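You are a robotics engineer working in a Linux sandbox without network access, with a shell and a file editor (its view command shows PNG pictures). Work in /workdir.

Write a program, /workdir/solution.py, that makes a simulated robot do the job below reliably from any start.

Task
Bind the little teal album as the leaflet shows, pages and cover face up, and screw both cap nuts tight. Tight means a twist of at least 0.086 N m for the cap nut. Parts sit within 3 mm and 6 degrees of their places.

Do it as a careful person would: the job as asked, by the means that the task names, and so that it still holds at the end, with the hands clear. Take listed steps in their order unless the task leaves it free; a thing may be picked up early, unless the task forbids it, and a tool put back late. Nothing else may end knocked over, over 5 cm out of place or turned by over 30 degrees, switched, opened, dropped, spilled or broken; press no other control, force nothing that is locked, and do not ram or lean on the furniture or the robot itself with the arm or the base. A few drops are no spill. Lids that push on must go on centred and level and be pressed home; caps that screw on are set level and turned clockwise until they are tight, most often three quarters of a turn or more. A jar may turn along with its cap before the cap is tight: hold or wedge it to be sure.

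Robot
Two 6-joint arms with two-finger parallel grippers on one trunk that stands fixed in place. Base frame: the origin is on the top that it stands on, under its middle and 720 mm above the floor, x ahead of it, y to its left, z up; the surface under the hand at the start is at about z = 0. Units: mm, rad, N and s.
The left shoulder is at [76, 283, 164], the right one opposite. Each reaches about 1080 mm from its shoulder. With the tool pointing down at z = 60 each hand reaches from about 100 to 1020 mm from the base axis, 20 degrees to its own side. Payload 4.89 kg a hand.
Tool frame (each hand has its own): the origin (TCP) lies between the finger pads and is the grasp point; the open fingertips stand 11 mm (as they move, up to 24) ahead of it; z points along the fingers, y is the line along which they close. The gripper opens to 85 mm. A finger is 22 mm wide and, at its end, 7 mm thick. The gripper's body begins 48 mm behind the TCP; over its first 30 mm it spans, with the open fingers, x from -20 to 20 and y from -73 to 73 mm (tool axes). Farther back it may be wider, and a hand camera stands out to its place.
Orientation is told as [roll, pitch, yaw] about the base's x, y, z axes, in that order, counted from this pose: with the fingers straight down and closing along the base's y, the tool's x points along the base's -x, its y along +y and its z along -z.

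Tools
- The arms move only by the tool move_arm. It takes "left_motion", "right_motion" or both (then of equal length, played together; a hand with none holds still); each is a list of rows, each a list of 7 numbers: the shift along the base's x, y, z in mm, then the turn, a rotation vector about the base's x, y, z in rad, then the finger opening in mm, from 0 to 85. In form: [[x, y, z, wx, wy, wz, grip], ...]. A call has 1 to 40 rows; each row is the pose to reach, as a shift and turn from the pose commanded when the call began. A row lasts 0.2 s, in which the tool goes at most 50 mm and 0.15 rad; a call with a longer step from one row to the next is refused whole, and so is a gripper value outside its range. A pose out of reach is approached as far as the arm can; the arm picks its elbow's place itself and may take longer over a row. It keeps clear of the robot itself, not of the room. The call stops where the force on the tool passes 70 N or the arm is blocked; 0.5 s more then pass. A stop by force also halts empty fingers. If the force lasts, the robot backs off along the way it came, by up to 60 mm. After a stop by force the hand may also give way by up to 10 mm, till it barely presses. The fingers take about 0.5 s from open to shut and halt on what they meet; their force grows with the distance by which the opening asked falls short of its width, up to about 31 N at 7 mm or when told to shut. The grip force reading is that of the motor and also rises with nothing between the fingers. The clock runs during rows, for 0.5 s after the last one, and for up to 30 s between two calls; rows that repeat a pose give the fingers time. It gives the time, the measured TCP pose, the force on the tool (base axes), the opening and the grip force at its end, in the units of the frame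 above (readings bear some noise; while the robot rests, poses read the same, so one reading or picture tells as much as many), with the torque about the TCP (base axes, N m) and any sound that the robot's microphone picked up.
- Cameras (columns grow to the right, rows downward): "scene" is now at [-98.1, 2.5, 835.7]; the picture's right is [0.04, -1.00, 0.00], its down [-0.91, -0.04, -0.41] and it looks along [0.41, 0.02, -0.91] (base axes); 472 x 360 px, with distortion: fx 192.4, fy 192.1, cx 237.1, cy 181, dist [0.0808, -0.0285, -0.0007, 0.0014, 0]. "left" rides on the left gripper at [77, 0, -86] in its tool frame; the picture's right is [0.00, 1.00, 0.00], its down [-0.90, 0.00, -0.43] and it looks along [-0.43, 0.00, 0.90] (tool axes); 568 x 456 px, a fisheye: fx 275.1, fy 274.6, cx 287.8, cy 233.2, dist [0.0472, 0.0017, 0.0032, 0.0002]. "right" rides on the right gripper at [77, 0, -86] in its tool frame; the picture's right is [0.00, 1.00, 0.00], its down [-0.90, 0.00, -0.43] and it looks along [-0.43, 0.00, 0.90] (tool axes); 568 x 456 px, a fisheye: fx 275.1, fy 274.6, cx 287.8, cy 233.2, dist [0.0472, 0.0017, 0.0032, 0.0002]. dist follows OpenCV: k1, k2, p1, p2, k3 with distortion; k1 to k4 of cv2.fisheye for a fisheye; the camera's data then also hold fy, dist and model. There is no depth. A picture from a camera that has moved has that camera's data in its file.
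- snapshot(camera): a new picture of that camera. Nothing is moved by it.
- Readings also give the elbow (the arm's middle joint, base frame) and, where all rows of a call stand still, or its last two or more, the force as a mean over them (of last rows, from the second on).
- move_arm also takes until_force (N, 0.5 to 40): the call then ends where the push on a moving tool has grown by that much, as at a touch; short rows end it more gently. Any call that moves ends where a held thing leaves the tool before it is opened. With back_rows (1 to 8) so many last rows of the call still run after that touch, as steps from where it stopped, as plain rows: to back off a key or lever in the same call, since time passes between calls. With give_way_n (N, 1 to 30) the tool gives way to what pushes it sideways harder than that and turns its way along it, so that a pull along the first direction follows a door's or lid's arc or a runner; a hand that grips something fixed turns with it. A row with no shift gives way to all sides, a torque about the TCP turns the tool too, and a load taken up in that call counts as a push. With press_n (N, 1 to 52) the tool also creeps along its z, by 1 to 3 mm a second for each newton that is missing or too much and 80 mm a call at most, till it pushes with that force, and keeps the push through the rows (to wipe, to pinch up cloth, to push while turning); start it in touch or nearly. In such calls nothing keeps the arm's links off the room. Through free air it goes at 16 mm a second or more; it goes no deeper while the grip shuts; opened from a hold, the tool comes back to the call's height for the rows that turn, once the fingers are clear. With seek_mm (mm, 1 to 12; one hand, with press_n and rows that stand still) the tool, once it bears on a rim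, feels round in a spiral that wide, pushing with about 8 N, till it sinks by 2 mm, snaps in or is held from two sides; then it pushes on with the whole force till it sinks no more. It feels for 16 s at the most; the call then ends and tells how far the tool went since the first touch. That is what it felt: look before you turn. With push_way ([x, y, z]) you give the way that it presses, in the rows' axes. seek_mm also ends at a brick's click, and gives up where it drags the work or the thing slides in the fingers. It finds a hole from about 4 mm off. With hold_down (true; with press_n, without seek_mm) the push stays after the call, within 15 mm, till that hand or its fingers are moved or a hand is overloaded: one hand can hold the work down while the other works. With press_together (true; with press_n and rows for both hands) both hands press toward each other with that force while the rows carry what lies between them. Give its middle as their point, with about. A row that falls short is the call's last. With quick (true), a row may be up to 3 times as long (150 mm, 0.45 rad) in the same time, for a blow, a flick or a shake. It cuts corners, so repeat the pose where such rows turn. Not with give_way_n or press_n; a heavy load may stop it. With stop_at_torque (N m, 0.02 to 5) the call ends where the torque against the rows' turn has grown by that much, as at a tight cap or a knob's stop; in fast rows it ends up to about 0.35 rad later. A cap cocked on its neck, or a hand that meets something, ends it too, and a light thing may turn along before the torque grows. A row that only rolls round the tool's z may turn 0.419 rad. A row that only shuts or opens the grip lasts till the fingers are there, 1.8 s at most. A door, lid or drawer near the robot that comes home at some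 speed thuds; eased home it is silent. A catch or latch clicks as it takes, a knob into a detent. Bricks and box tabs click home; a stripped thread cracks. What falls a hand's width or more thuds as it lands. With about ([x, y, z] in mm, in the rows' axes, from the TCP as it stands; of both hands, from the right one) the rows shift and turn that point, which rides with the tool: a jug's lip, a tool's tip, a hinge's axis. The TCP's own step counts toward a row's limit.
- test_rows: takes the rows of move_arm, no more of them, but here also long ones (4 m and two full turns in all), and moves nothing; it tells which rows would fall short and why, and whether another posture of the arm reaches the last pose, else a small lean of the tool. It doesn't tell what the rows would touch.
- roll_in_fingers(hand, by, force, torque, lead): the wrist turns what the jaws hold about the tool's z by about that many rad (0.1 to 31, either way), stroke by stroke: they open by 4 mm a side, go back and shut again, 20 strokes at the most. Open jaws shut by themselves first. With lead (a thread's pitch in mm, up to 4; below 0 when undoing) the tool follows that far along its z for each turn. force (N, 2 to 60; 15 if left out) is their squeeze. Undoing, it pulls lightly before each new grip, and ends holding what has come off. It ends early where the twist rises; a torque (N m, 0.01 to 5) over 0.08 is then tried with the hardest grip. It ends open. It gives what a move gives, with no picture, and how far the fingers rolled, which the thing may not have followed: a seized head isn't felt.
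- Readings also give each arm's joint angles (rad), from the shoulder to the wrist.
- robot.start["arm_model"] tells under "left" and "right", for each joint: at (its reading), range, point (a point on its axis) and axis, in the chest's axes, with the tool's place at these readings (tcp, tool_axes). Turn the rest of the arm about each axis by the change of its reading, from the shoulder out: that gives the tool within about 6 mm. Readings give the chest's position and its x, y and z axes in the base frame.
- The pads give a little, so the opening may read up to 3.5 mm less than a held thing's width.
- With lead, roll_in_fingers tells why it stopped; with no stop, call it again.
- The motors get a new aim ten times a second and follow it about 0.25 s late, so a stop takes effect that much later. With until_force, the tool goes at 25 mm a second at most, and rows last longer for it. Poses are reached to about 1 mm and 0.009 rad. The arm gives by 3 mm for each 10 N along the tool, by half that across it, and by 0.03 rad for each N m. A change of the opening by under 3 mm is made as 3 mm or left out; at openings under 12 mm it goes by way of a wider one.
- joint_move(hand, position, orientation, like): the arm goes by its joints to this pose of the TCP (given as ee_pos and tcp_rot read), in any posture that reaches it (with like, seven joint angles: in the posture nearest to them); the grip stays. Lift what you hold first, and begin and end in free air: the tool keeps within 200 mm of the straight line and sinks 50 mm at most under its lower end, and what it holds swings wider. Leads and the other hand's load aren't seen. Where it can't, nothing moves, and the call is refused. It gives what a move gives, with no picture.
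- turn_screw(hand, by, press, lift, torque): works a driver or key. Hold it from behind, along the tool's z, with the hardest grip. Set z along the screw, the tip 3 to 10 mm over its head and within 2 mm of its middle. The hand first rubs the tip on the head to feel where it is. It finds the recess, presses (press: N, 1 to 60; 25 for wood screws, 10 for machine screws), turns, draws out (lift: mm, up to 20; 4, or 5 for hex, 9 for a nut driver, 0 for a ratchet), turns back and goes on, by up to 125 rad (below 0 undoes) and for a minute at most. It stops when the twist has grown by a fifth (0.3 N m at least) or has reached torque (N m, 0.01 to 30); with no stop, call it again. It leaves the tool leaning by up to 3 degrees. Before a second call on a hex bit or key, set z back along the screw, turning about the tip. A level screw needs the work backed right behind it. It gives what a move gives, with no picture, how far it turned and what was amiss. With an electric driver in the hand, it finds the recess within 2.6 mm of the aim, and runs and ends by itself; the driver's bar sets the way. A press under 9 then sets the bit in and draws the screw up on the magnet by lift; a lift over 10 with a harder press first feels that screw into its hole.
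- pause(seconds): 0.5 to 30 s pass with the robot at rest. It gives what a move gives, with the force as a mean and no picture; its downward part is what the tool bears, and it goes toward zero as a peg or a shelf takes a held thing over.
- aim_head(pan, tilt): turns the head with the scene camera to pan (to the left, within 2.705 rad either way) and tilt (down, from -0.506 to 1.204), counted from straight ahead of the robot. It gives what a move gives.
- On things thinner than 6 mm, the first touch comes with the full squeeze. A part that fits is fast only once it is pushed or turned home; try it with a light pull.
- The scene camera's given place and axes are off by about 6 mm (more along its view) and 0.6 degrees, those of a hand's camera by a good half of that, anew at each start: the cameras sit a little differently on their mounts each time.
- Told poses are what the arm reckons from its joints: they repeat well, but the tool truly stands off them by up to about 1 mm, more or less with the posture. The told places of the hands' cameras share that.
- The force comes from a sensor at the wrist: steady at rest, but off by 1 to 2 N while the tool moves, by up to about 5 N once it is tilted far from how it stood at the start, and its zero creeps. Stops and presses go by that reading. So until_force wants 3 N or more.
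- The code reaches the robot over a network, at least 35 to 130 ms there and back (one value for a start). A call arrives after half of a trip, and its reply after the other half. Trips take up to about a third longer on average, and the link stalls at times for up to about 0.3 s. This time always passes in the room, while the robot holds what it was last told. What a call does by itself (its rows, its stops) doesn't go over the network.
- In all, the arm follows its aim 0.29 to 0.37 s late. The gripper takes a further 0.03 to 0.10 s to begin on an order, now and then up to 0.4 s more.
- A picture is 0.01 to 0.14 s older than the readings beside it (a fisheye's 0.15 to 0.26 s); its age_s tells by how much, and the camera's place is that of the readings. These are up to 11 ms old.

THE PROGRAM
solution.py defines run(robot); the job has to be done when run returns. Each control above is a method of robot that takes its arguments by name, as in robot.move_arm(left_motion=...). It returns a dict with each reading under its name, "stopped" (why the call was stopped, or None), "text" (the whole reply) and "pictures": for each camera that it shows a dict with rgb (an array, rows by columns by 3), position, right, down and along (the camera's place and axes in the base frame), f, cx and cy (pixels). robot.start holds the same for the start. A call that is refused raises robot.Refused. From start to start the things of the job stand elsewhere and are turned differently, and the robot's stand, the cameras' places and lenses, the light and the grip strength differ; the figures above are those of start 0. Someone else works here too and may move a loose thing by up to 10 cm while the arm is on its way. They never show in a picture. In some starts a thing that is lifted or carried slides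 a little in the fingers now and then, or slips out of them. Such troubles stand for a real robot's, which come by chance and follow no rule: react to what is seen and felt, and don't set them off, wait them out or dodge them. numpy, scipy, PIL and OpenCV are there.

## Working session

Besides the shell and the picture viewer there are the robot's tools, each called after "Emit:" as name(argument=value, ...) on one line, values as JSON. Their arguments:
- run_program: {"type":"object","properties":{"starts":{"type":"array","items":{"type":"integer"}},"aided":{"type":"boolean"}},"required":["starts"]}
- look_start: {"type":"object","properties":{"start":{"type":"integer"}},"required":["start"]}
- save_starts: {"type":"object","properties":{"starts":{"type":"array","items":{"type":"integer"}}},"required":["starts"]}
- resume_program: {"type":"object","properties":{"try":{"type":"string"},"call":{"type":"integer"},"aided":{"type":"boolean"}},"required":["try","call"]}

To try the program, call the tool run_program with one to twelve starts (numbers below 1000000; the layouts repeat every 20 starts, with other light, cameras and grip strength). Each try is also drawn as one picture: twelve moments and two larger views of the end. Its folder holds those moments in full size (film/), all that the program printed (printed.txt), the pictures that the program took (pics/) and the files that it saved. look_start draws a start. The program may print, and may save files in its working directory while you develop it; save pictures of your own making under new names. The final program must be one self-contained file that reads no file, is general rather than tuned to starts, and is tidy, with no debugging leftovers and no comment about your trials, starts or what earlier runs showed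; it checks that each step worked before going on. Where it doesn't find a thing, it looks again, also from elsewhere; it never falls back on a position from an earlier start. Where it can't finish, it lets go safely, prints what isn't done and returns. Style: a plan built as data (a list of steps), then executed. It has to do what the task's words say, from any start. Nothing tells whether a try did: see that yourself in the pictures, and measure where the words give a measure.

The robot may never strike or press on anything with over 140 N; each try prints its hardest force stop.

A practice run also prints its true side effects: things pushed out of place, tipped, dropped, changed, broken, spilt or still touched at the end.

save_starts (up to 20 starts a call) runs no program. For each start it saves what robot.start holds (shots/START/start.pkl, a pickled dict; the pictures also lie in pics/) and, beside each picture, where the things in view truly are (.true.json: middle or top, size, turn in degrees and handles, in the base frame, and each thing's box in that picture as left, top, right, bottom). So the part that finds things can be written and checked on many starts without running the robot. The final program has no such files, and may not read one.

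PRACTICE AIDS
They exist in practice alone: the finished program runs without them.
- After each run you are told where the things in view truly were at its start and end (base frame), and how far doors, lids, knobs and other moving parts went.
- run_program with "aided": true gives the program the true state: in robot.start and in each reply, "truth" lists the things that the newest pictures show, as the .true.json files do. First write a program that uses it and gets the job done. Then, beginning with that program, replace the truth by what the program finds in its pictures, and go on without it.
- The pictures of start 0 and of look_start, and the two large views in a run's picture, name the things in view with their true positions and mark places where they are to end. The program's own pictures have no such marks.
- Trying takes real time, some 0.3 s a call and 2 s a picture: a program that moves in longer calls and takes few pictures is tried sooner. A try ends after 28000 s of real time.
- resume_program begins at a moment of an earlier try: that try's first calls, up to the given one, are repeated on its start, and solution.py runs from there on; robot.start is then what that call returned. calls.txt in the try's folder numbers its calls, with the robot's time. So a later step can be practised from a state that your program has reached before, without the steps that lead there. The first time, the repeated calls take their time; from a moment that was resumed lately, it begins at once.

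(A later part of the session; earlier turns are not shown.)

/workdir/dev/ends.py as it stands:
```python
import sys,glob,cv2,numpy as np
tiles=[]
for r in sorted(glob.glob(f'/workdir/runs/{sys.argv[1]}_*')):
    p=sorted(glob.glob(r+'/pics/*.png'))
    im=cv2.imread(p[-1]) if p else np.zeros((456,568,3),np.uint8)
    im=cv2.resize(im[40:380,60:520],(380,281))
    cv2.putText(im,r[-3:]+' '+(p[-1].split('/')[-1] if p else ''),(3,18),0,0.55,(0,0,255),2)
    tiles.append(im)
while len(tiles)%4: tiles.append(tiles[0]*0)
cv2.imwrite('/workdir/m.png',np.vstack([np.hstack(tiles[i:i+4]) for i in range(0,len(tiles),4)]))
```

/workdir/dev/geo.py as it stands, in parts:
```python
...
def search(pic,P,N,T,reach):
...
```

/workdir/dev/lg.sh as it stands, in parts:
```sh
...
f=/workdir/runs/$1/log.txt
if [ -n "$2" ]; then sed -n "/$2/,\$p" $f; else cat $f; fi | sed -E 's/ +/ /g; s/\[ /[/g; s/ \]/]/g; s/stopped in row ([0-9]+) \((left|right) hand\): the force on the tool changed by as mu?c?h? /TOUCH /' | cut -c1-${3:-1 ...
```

View /workdir/m.png

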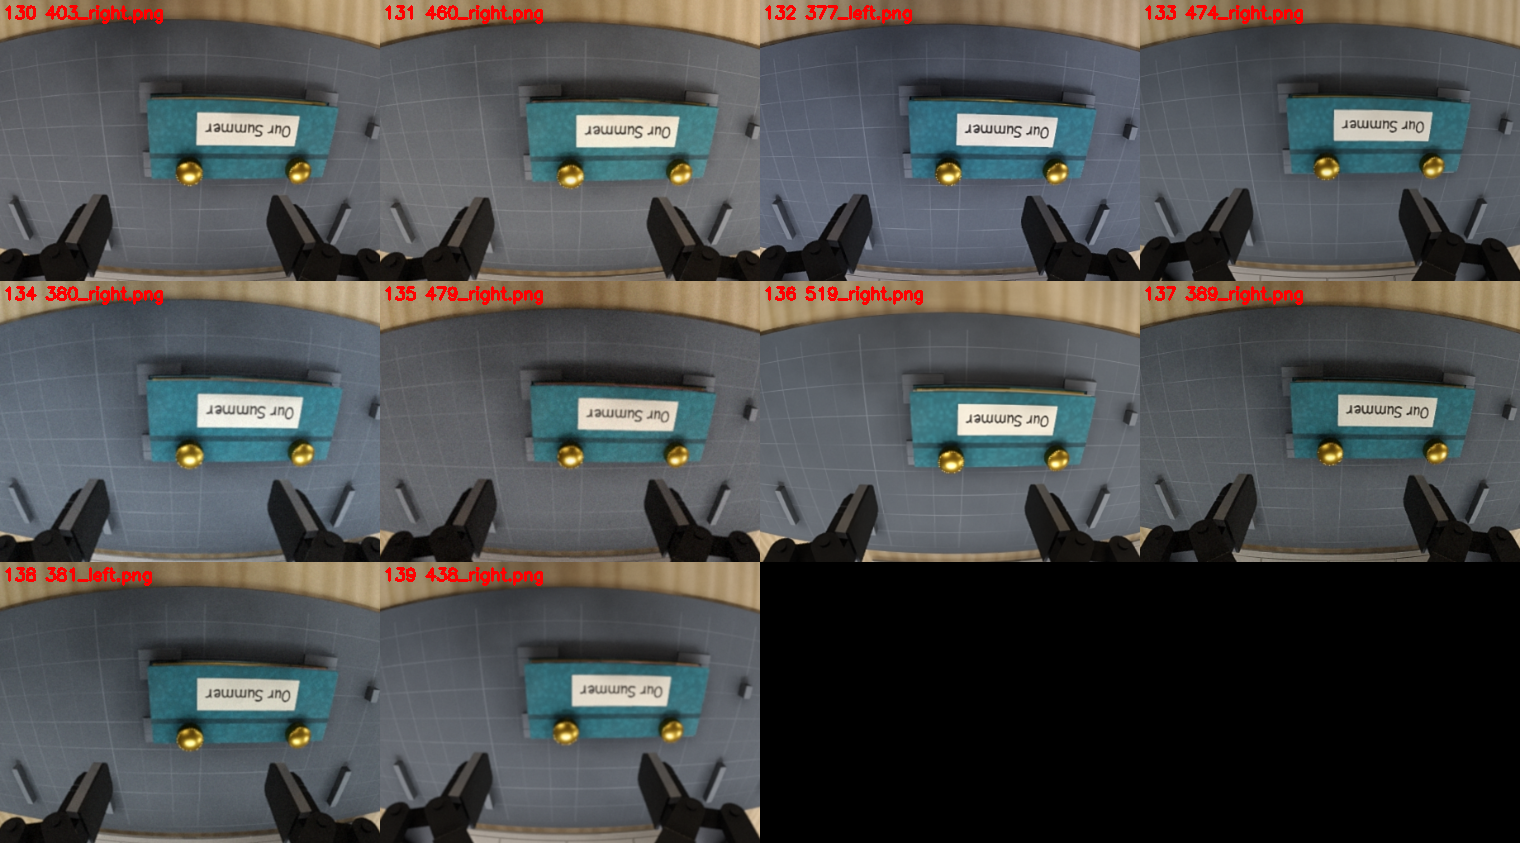

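```bash
cd /workdir && ls runs/058_start130 && grep -n -i "roll_in" runs/058_start130/calls.txt | cut -c1-260; sed -n '/    def roll/,/^    def /p' solution.py; grep -n "TORQUES\|^TIGHT" solution.py
```

```text
calls.txt
film
film.png
pics
printed.txt
solution.py
279:279 461.8 s roll_in_fingers
284:284 525.5 s roll_in_fingers
286:286 580.1 s roll_in_fingers
289:289 596.0 s roll_in_fingers
348:348 728.5 s roll_in_fingers
350:350 787.2 s roll_in_fingers
352:352 842.0 s roll_in_fingers
354:354 856.2 s roll_in_fingers
    def roll(self, angle, torque):
        """Screw on what stands between the fingers. Gives the angle turned and the torque it withstood."""
        self.reply = self.robot.roll_in_fingers(hand=self.name, by=angle, force=HARDEST_GRIP,
                                                torque=torque, lead=THREAD_PITCH)
        self.aim, self.grip, self.load = self.pose, self.opening, None
        stopped = self.reply["stopped"] or ""
        slipped = re.search(r"at about ([\d.]+) N m", stopped)
        if stopped and not slipped and "torque asked for" not in stopped:
            raise Mishap(f"the {self.name} hand could not turn the cap nut: {stopped}")
        return self.reply["fingers rolled"], float(slipped[1]) if slipped else torque if stopped else 0.0

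1338:TIGHT = 0.086      # N m
1340:TORQUES = [1.6 * TIGHT] * 5 + [1.45 * TIGHT, 1.3 * TIGHT, 1.2 * TIGHT]
1981:        for torque in TORQUES:
```

```bash
cd /workdir && python3 - <<'E'
import ast,re,tokenize,io
src=open('solution.py').read()
t=ast.parse(src)
names=[]
for n in ast.walk(t):
    if isinstance(n,(ast.FunctionDef,ast.ClassDef)): names.append(n.name)
for n in t.body:
    if isinstance(n,ast.Assign):
        for x in n.targets:
            for y in ast.walk(x):
                if isinstance(y,ast.Name): names.append(y.id)
    if isinstance(n,(ast.Import,ast.ImportFrom)):
        for a in n.names: names.append((a.asname or a.name).split('.')[0])
for n in names:
    if len(re.findall(r'\b'+n+r'\b',src))<2: print('unused',n)
print([l for l in src.splitlines() if re.search(r'\bopen\(|truth|pickle|imwrite|\.save\(|note\(|desc\(',l)])
for tok in tokenize.generate_tokens(io.StringIO(src).readline):
    if tok.type==tokenize.COMMENT and re.search(r'trial|start \d|run \d|earlier|debug|TODO|tried',tok.string,re.I): print(tok.start,tok.string)
E
grep -n "print(" solution.py; sed -n 1,40p solution.py
```

```text
unused run
[]
2025:                print(f"Setback: {reason}")
2047:            print(f"Stopped: {reason}. Not done:", "; ".join(name for name, _, _ in PLAN[index:-1]))
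2049:    print("The album is bound.")
"""Bind the teal album: stack its leaves on the two posts and screw the cap nuts tight.

Everything is located with the hand cameras, by fitting the parts' known outlines to the
pictures. Lengths are in mm and angles in rad; a pose is a 4 x 4 matrix in the base frame.
"""
import itertools
import re
from collections import Counter
from dataclasses import dataclass, replace
from functools import cache, cached_property

import cv2
import numpy as np
from scipy.spatial.transform import Rotation


class Mishap(Exception):
    """Something went amiss that another try may put right."""


# ---------------------------------------------------------------- geometry

UP = np.array([0.0, 0.0, 1.0])
FINGERS_DOWN = np.diag([-1.0, 1.0, -1.0])
inverse = np.linalg.inv


def frame(origin=(0, 0, 0), axes=np.eye(3)):
    pose = np.eye(4)
    pose[:3, :3], pose[:3, 3] = axes, origin
    return pose


def placed(pose, points):
    """Points given in a pose's own axes, in the outer frame."""
    return np.asarray(points, float) @ pose[:3, :3].T + pose[:3, 3]


def turn(vector):
    return Rotation.from_rotvec(vector).as_matrix()
```

Emit:
run_program(starts=[140,141,142,143,144,145,146,147,148,149])

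```text
start 140: the program ran to its end; ended at 881 s after 353 calls; force stops 0; side effects: none; picture: runs/059_start140/film.png
truly, at the start (base frame, mm): yellow album page middle [367.0, -147.0, 18.0], turned -105.0 degrees; spacer strip middle [183.0, 208.0, 8.0], turned -17.0 degrees; pink album page middle [277.0, 348.0, 15.0], turned -122.0 degrees; spacer strip middle [264.0, -298.0, 21.0], turned 171.0 degrees; cream album page middle [339.0, 183.0, 15.0], turned 139.0 degrees; front cover middle [240.0, -345.0, 18.0], turned -88.0 degrees; cap nut middle [398.0, -250.0, 12.0], turned 81.0 degrees; cap nut middle [252.0, -133.0, 12.0], turned -104.0 degrees; album leaflet middle [520.0, -15.0, 133.0], turned -90.0 degrees; iron heat dial middle [770.0, 95.0, 238.0], turned to 0.0 degrees (shut 0.0, open 270.0); iron middle [770.0, 110.0, 235.0], turned -90.0 degrees; quilt square middle [768.0, -332.0, 160.0], its own corners [[923.0, -160.0, 160.0], [619.0, -178.0, 163.0], [624.0, -484.0, 161.0], [927.0, -468.0, 167.0]], 100% lying open; ironing board middle [770.0, -300.0, -281.0], turned -90.0 degrees; album project board middle [290.0, -15.0, 8.0], turned -90.0 degrees; back cover middle [250.0, -15.0, 20.0], turned -90.0 degrees
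truly, at the end (base frame, mm): yellow album page middle [250.0, -15.0, 11.0], turned -90.0 degrees; pink album page middle [250.0, -15.0, 17.0], turned -90.0 degrees; front cover middle [250.0, -15.0, 23.0], turned -89.0 degrees; cap nut middle [270.0, -55.0, 30.0], turned 89.0 degrees; cap nut middle [270.0, 25.0, 30.0], turned -108.0 degrees; quilt square middle [768.0, -332.0, 160.0], its own corners [[923.0, -160.0, 160.0], [619.0, -178.0, 163.0], [624.0, -484.0, 161.0], [927.0, -468.0, 167.0]], 100% lying open
truly, parts that move: iron heat dial turns from 0 (shut) to 270 (open) degrees: 0 at the start, 0 to 0 on the way, 0 at the end
Setback: the pink page has moved
Setback: the pink page had to be pushed clear first
The album is bound.

start 141: the program ran to its end; ended at 914 s after 378 calls; force stops 0; side effects: none; picture: runs/059_start141/film.png
truly, at the start (base frame, mm): yellow album page middle [369.0, -243.0, 15.0], turned 133.0 degrees; spacer strip middle [319.0, 64.0, 8.0], turned -39.0 degrees; pink album page middle [424.0, 289.0, 14.0], turned 167.0 degrees; spacer strip middle [216.0, -206.0, 7.0], turned -61.0 degrees; cream album page middle [359.0, 152.0, 15.0], turned 136.0 degrees; front cover middle [290.0, -395.0, 18.0], turned -88.0 degrees; cap nut middle [209.0, -158.0, 6.0], turned -73.0 degrees; cap nut middle [346.0, -441.0, 12.0], turned 152.0 degrees; quilt square middle [818.0, -382.0, 160.0], its own corners [[973.0, -210.0, 160.0], [669.0, -228.0, 163.0], [674.0, -534.0, 161.0], [977.0, -518.0, 167.0]], 100% lying open; iron heat dial middle [820.0, 45.0, 238.0], turned to 0.0 degrees (shut 0.0, open 270.0); ironing board middle [820.0, -350.0, -281.0], turned -90.0 degrees; iron middle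 [820.0, 60.0, 235.0], turned -90.0 degrees; album leaflet middle [570.0, -65.0, 133.0], turned -90.0 degrees; album project board middle [340.0, -65.0, 8.0], turned -90.0 degrees
truly, at the end (base frame, mm): yellow album page middle [300.0, -65.0, 12.0], turned -90.0 degrees; pink album page middle [300.0, -66.0, 17.0], turned -90.0 degrees; front cover middle [300.0, -65.0, 23.0], turned -90.0 degrees; cap nut middle [320.0, -105.0, 30.0], turned 151.0 degrees; cap nut middle [319.0, -25.0, 30.0], turned -180.0 degrees; album leaflet middle [570.0, -65.0, 133.0], turned -90.0 degrees
truly, parts that move: iron heat dial turns from 0 (shut) to 270 (open) degrees: 0 at the start, 0 to 0 on the way, 0 at the end
Setback: the cream page sits askew in the fingers
Setback: the cap nut has to be stood level first
The album is bound.

start 142: the program ran to its end; ended at 846 s after 360 calls; force stops 0; side effects: none; picture: runs/059_start142/film.png
truly, at the start (base frame, mm): yellow album page middle [407.0, -160.0, 16.0], turned -93.0 degrees; spacer strip middle [311.0, 63.0, 16.0], turned -167.0 degrees; pink album page middle [362.0, 198.0, 15.0], turned -162.0 degrees; spacer strip middle [246.0, -288.0, 8.0], turned 155.0 degrees; cream album page middle [402.0, 4.0, 13.0], turned -108.0 degrees; front cover middle [290.0, -395.0, 18.0], turned -88.0 degrees; cap nut middle [241.0, -101.0, 12.0], turned 18.0 degrees; cap nut middle [236.0, 8.0, 12.0], turned -162.0 degrees; quilt square middle [818.0, -382.0, 160.0], its own corners [[973.0, -210.0, 160.0], [669.0, -228.0, 163.0], [674.0, -534.0, 161.0], [977.0, -518.0, 167.0]], 100% lying open; ironing board middle [820.0, -350.0, -281.0], turned -90.0 degrees; album leaflet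 middle [570.0, -65.0, 133.0], turned -90.0 degrees; iron heat dial middle [820.0, 45.0, 238.0], turned to 0.0 degrees (shut 0.0, open 270.0); iron middle [820.0, 60.0, 235.0], turned -90.0 degrees; album project board middle [340.0, -65.0, 8.0], turned -90.0 degrees
truly, at the end (base frame, mm): yellow album page middle [300.0, -65.0, 12.0], turned -90.0 degrees; pink album page middle [300.0, -65.0, 17.0], turned -90.0 degrees; front cover middle [300.0, -65.0, 23.0], turned -90.0 degrees; cap nut middle [320.0, -105.0, 30.0], turned -35.0 degrees; cap nut middle [319.0, -25.0, 30.0], turned 159.0 degrees; album leaflet middle [570.0, -65.0, 133.0], turned -90.0 degrees
truly, parts that move: iron heat dial turns from 0 (shut) to 270 (open) degrees: 0 at the start, 0 to 0 on the way, 0 at the end
The album is bound.

start 143: the program ran to its end; ended at 838 s after 319 calls; force stops 0; side effects: none; picture: runs/059_start143/film.png
truly, at the start (base frame, mm): yellow album page middle [351.0, -259.0, 9.0], turned 59.0 degrees; spacer strip middle [300.0, 29.0, 8.0], turned -174.0 degrees; pink album page middle [364.0, 369.0, 11.0], turned 160.0 degrees; spacer strip middle [415.0, -354.0, 15.0], turned -175.0 degrees; cream album page middle [349.0, 100.0, 13.0], turned 145.0 degrees; front cover middle [290.0, -395.0, 18.0], turned -88.0 degrees; cap nut middle [455.0, -451.0, 12.0], turned 162.0 degrees; album leaflet middle [570.0, -65.0, 133.0], turned -90.0 degrees; iron heat dial middle [820.0, 45.0, 238.0], turned to 0.0 degrees (shut 0.0, open 270.0); iron middle [820.0, 60.0, 235.0], turned -90.0 degrees; quilt square middle [818.0, -382.0, 160.0], its own corners [[973.0, -210.0, 160.0], [669.0, -228.0, 163.0], [674.0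, -534.0, 161.0], [977.0, -518.0, 167.0]], 100% lying open; ironing board middle [820.0, -350.0, -281.0], turned -90.0 degrees; album project board middle [340.0, -65.0, 8.0], turned -90.0 degrees; back cover middle [300.0, -65.0, 20.0], turned -90.0 degrees
truly, at the end (base frame, mm): yellow album page middle [300.0, -65.0, 11.0], turned -89.0 degrees; pink album page middle [300.0, -65.0, 17.0], turned -89.0 degrees; front cover middle [299.0, -65.0, 23.0], turned -89.0 degrees; cap nut middle [319.0, -25.0, 30.0], turned -62.0 degrees; cap nut middle [320.0, -105.0, 30.0], turned -168.0 degrees; album leaflet middle [570.0, -65.0, 133.0], turned -90.0 degrees
truly, parts that move: iron heat dial turns from 0 (shut) to 270 (open) degrees: 0 at the start, 0 to 0 on the way, 0 at the end
The album is bound.

start 144: the program ran to its end; ended at 823 s after 333 calls; force stops 0; side effects: none; picture: runs/059_start144/film.png
truly, at the start (base frame, mm): yellow album page middle [340.0, -224.0, 14.0], turned 118.0 degrees; spacer strip middle [214.0, -25.0, 6.0], turned 73.0 degrees; pink album page middle [356.0, 285.0, 15.0], turned 41.0 degrees; spacer strip middle [285.0, -262.0, 8.0], turned 107.0 degrees; cream album page middle [350.0, 115.0, 13.0], turned 71.0 degrees; front cover middle [290.0, -395.0, 18.0], turned -88.0 degrees; cap nut middle [248.0, -237.0, 12.0], turned -42.0 degrees; cap nut middle [222.0, -163.0, 12.0], turned 87.0 degrees; album leaflet middle [570.0, -65.0, 133.0], turned -90.0 degrees; iron heat dial middle [820.0, 45.0, 238.0], turned to 0.0 degrees (shut 0.0, open 270.0); iron middle [820.0, 60.0, 235.0], turned -90.0 degrees; quilt square middle [818.0, -382.0, 160.0], its own corners [[973.0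, -210.0, 160.0], [669.0, -228.0, 163.0], [674.0, -534.0, 161.0], [977.0, -518.0, 167.0]], 100% lying open; album project board middle [340.0, -65.0, 8.0], turned -90.0 degrees; back cover middle [300.0, -65.0, 20.0], turned -90.0 degrees; ironing board middle [820.0, -350.0, -281.0], turned -90.0 degrees
truly, at the end (base frame, mm): yellow album page middle [299.0, -65.0, 11.0], turned -90.0 degrees; pink album page middle [300.0, -66.0, 17.0], turned -89.0 degrees; front cover middle [300.0, -66.0, 23.0], turned -90.0 degrees; cap nut middle [320.0, -105.0, 30.0], turned -59.0 degrees; cap nut middle [319.0, -25.0, 30.0], turned 70.0 degrees; album leaflet middle [570.0, -65.0, 133.0], turned -90.0 degrees
truly, parts that move: iron heat dial turns from 0 (shut) to 270 (open) degrees: 0 at the start, 0 to 0 on the way, 0 at the end
The album is bound.

start 145: the program ran to its end; ended at 844 s after 348 calls; force stops 0; side effects: none; picture: runs/059_start145/film.png
truly, at the start (base frame, mm): yellow album page middle [409.0, -210.0, 16.0], turned -80.0 degrees; spacer strip middle [224.0, 64.0, 8.0], turned -27.0 degrees; pink album page middle [339.0, 293.0, 15.0], turned 71.0 degrees; spacer strip middle [310.0, -310.0, 17.0], turned 66.0 degrees; cream album page middle [350.0, 133.0, 14.0], turned 58.0 degrees; front cover middle [290.0, -395.0, 18.0], turned -88.0 degrees; cap nut middle [318.0, -251.0, 12.0], turned 58.0 degrees; cap nut middle [428.0, -379.0, 12.0], turned -35.0 degrees; album leaflet middle [570.0, -65.0, 133.0], turned -90.0 degrees; iron heat dial middle [820.0, 45.0, 238.0], turned to 0.0 degrees (shut 0.0, open 270.0); iron middle [820.0, 60.0, 235.0], turned -90.0 degrees; quilt square middle [818.0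, -382.0, 160.0], its own corners [[973.0, -210.0, 160.0], [669.0, -228.0, 163.0], [674.0, -534.0, 161.0], [977.0, -518.0, 167.0]], 100% lying open; album project board middle [340.0, -65.0, 8.0], turned -90.0 degrees; ironing board middle [820.0, -350.0, -281.0], turned -90.0 degrees; back cover middle [300.0, -65.0, 20.0], turned -90.0 degrees
truly, at the end (base frame, mm): yellow album page middle [300.0, -67.0, 11.0], turned -89.0 degrees; pink album page middle [300.0, -66.0, 17.0], turned -90.0 degrees; front cover middle [300.0, -66.0, 23.0], turned -89.0 degrees; cap nut middle [320.0, -106.0, 30.0], turned 57.0 degrees; cap nut middle [319.0, -26.0, 30.0], turned -6.0 degrees; album leaflet middle [570.0, -65.0, 133.0], turned -90.0 degrees
truly, parts that move: iron heat dial turns from 0 (shut) to 270 (open) degrees: 0 at the start, 0 to 0 on the way, 0 at the end
The album is bound.

start 146: the program ran to its end; ended at 931 s after 384 calls; force stops 0; side effects: none; picture: runs/059_start146/film.png
truly, at the start (base frame, mm): yellow album page middle [395.0, -235.0, 19.0], turned -92.0 degrees; spacer strip middle [404.0, 357.0, 13.0], turned -97.0 degrees; pink album page middle [464.0, 214.0, 11.0], turned -178.0 degrees; spacer strip middle [270.0, -235.0, 8.0], turned 163.0 degrees; cream album page middle [375.0, 98.0, 17.0], turned 102.0 degrees; front cover middle [290.0, -395.0, 18.0], turned -88.0 degrees; cap nut middle [291.0, 115.0, 12.0], turned 30.0 degrees; cap nut middle [395.0, -371.0, 12.0], turned -81.0 degrees; album leaflet middle [570.0, -65.0, 133.0], turned -90.0 degrees; iron heat dial middle [820.0, 45.0, 238.0], turned to 0.0 degrees (shut 0.0, open 270.0); iron middle [820.0, 60.0, 235.0],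 turned -90.0 degrees; quilt square middle [818.0, -382.0, 160.0], its own corners [[973.0, -210.0, 160.0], [669.0, -227.0, 163.0], [674.0, -534.0, 161.0], [977.0, -518.0, 167.0]], 100% lying open; album project board middle [340.0, -65.0, 8.0], turned -90.0 degrees; back cover middle [300.0, -65.0, 20.0], turned -90.0 degrees; ironing board middle [820.0, -350.0, -281.0], turned -90.0 degrees
truly, at the end (base frame, mm): yellow album page middle [300.0, -64.0, 11.0], turned -90.0 degrees; pink album page middle [300.0, -65.0, 17.0], turned -89.0 degrees; front cover middle [299.0, -65.0, 23.0], turned -90.0 degrees; cap nut middle [319.0, -25.0, 30.0], turned -4.0 degrees; cap nut middle [320.0, -105.0, 30.0], turned -77.0 degrees; album leaflet middle [570.0, -65.0, 133.0], turned -90.0 degrees
truly, parts that move: iron heat dial turns from 0 (shut) to 270 (open) degrees: 0 at the start, 0 to 0 on the way, 0 at the end
Setback: the cap nut has to be stood level first
The album is bound.

start 147: the program ran to its end; ended at 878 s after 354 calls; force stops 0; side effects: none; picture: runs/059_start147/film.png
truly, at the start (base frame, mm): yellow album page middle [372.0, -252.0, 18.0], turned 48.0 degrees; spacer strip middle [218.0, 126.0, 7.0], turned 26.0 degrees; pink album page middle [451.0, 314.0, 12.0], turned 3.0 degrees; spacer strip middle [430.0, -382.0, 8.0], turned 107.0 degrees; cream album page middle [384.0, 134.0, 13.0], turned 175.0 degrees; front cover middle [290.0, -395.0, 18.0], turned -88.0 degrees; cap nut middle [224.0, 46.0, 12.0], turned 38.0 degrees; cap nut middle [211.0, -224.0, 6.0], turned -56.0 degrees; album leaflet middle [570.0, -65.0, 133.0], turned -90.0 degrees; album project board middle [340.0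, -65.0, 8.0], turned -90.0 degrees; iron heat dial middle [820.0, 45.0, 238.0], turned to 0.0 degrees (shut 0.0, open 270.0); quilt square middle [818.0, -382.0, 160.0], its own corners [[973.0, -210.0, 160.0], [669.0, -227.0, 163.0], [674.0, -534.0, 161.0], [977.0, -518.0, 167.0]], 100% lying open; iron middle [820.0, 60.0, 235.0], turned -90.0 degrees; back cover middle [300.0, -65.0, 20.0], turned -90.0 degrees; ironing board middle [820.0, -350.0, -281.0], turned -90.0 degrees
truly, at the end (base frame, mm): yellow album page middle [300.0, -65.0, 11.0], turned -90.0 degrees; pink album page middle [300.0, -65.0, 17.0], turned -89.0 degrees; front cover middle [300.0, -65.0, 23.0], turned -90.0 degrees; cap nut middle [320.0, -25.0, 30.0], turned -3.0 degrees; cap nut middle [320.0, -105.0, 30.0], turned -163.0 degrees; album leaflet middle [570.0, -65.0, 133.0], turned -90.0 degrees
truly, parts that move: iron heat dial turns from 0 (shut) to 270 (open) degrees: 0 at the start, 0 to 0 on the way, 0 at the end
Setback: the cap nut has to be stood level first
The album is bound.

start 148: the program ran to its end; ended at 850 s after 340 calls; force stops 0; side effects: none; picture: runs/059_start148/film.png
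truly, at the start (base frame, mm): yellow album page middle [350.0, -283.0, 16.0], turned 132.0 degrees; spacer strip middle [314.0, 141.0, 8.0], turned 95.0 degrees; pink album page middle [446.0, 335.0, 13.0], turned -31.0 degrees; spacer strip middle [318.0, -472.0, 18.0], turned 82.0 degrees; cream album page middle [395.0, 105.0, 17.0], turned -91.0 degrees; front cover middle [290.0, -395.0, 18.0], turned -88.0 degrees; cap nut middle [469.0, -310.0, 9.0], turned 80.0 degrees; cap nut middle [419.0, -378.0, 12.0], turned 61.0 degrees; quilt square middle [818.0, -382.0, 160.0], its own corners [[973.0, -210.0, 160.0], [669.0, -227.0, 163.0], [674.0, -534.0, 161.0], [977.0, -518.0, 167.0]], 100% lying open; ironing board middle [820.0, -350.0, -281.0], turned -90.0 degrees; iron heat dial middle [820.0, 45.0, 238.0], turned to 0.0 degrees (shut 0.0, open 270.0); album leaflet middle [570.0, -65.0, 133.0], turned -90.0 degrees; iron middle [820.0, 60.0, 235.0], turned -90.0 degrees; album project board middle [340.0, -65.0, 8.0], turned -90.0 degrees
truly, at the end (base frame, mm): yellow album page middle [301.0, -65.0, 11.0], turned -89.0 degrees; pink album page middle [300.0, -66.0, 17.0], turned -89.0 degrees; front cover middle [300.0, -66.0, 23.0], turned -89.0 degrees; cap nut middle [320.0, -105.0, 30.0], turned 89.0 degrees; cap nut middle [320.0, -25.0, 30.0], turned 86.0 degrees; album leaflet middle [570.0, -65.0, 133.0], turned -90.0 degrees
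truly, parts that move: iron heat dial turns from 0 (shut) to 270 (open) degrees: 0 at the start, 0 to 0 on the way, 0 at the end
Setback: the cap nut has moved
The album is bound.

start 149: the program ran to its end; ended at 926 s after 380 calls; force stops 0; side effects: none; picture: runs/059_start149/film.png
truly, at the start (base frame, mm): yellow album page middle [386.0, -163.0, 15.0], turned -9.0 degrees; spacer strip middle [439.0, 363.0, 12.0], turned -66.0 degrees; pink album page middle [229.0, 201.0, 9.0], turned 107.0 degrees; spacer strip middle [266.0, -99.0, 8.0], turned 146.0 degrees; cream album page middle [395.0, 205.0, 17.0], turned -91.0 degrees; front cover middle [290.0, -295.0, 18.0], turned -88.0 degrees; cap nut middle [238.0, -114.0, 12.0], turned -167.0 degrees; cap nut middle [230.0, 25.0, 12.0], turned -139.0 degrees; album leaflet middle [570.0, 35.0, 133.0], turned -90.0 degrees; iron heat dial middle [820.0, 145.0, 238.0], turned to 0.0 degrees (shut 0.0, open 270.0); quilt square middle [818.0, -282.0, 160.0], its own corners [[973.0, -110.0, 160.0], [669.0, -127.0, 163.0], [674.0, -434.0, 161.0], [977.0, -418.0, 167.0]], 100% lying open; iron middle [820.0, 160.0, 235.0], turned -90.0 degrees; ironing board middle [820.0, -250.0, -281.0], turned -90.0 degrees; album project board middle [340.0, 35.0, 8.0], turned -90.0 degrees; back cover middle [300.0, 35.0, 20.0], turned -90.0 degrees
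truly, at the end (base frame, mm): yellow album page middle [301.0, 35.0, 12.0], turned -89.0 degrees; pink album page middle [301.0, 35.0, 17.0], turned -89.0 degrees; front cover middle [300.0, 35.0, 23.0], turned -89.0 degrees; cap nut middle [320.0, 75.0, 30.0], turned 156.0 degrees; cap nut middle [320.0, -5.0, 30.0], turned -152.0 degrees
truly, parts that move: iron heat dial turns from 0 (shut) to 270 (open) degrees: 0 at the start, 0 to 0 on the way, 0 at the end
Setback: the fingers met something above the spacer strip
Setback: the cap nut has moved
The album is bound.
```

```bash
cd /workdir && cmp solution.py /tmp/final_058.py && cmp solution.py runs/059_start149/solution.py && echo same && python3 dev/ends.py 059 && cat runs/058_start13?/printed.txt runs/059_start14?/printed.txt | sed -E 's/(left|right) hand/hand/g; s/row [0-9]+/row/' | sort | uniq -c | sort -rn; grep -l -E "left the tool|slipped" runs/058_start13?/printed.txt runs/059_start14?/printed.txt
```

```text
same
     20 The album is bound.
      9 Setback: the hand was stopped: stopped in row (hand): the held thing left the tool; the commanded pose is now the measured one
      8 Setback: the cap nut has to be stood level first
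      4 Setback: the yellow page had to be pushed clear first
      2 Setback: the pink page has moved
      2 Setback: the pink page had to be pushed clear first
      2 Setback: the cap nut has moved
      1 Setback: the yellow page had to be taken off the album first
      1 Setback: the pink page slipped out of the fingers
      1 Setback: the fingers met something above the spacer strip
      1 Setback: the fingers did not take hold of the yellow page
      1 Setback: the cream page sits askew in the fingers
runs/058_start131/printed.txt
runs/058_start133/printed.txt
runs/058_start135/printed.txt
runs/058_start136/printed.txt
runs/058_start139/printed.txt
```

View /workdir/m.png

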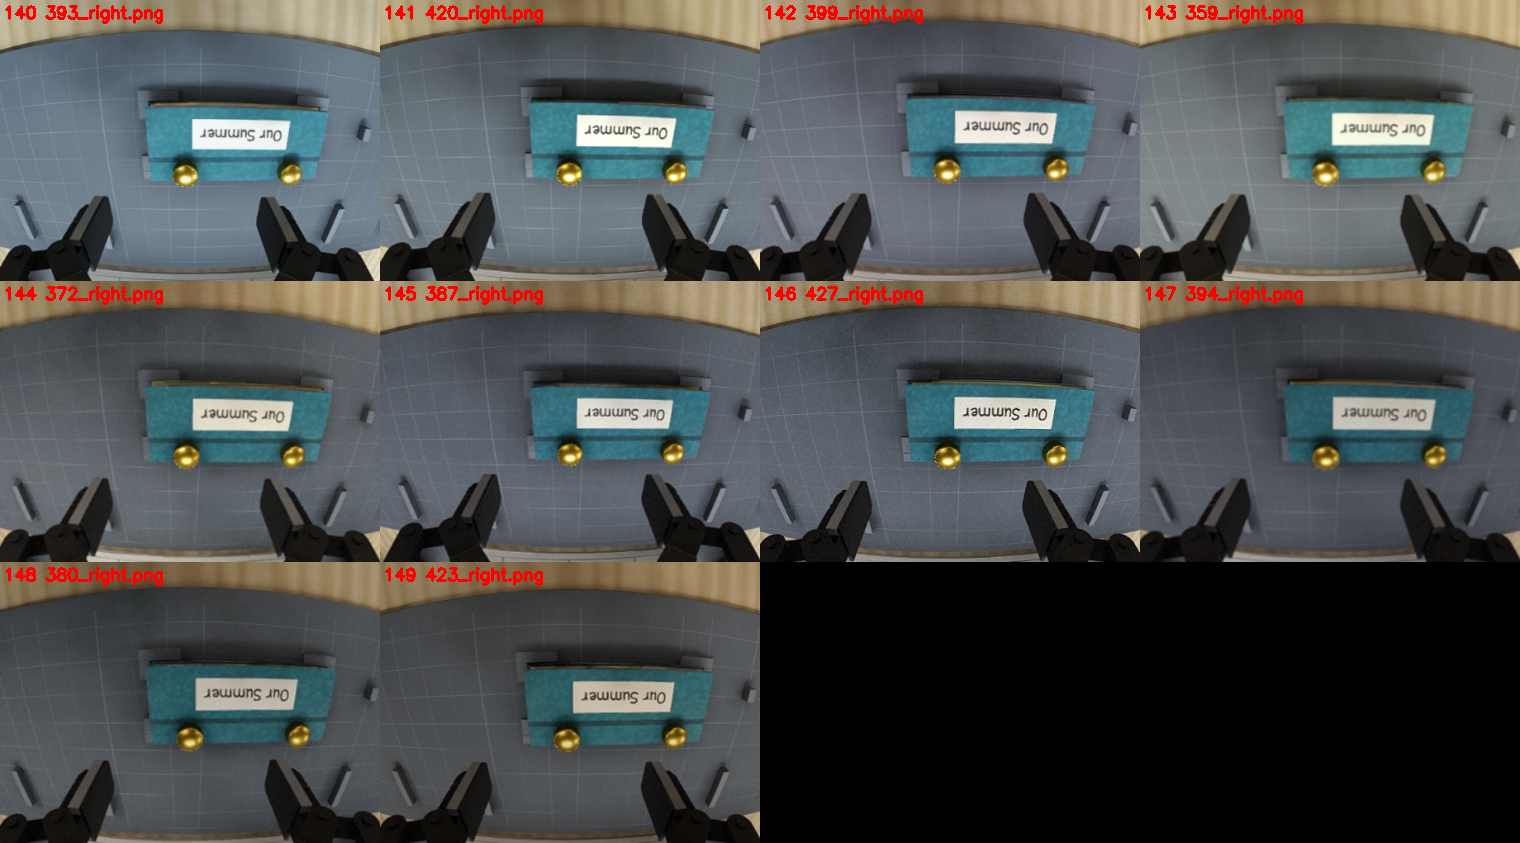

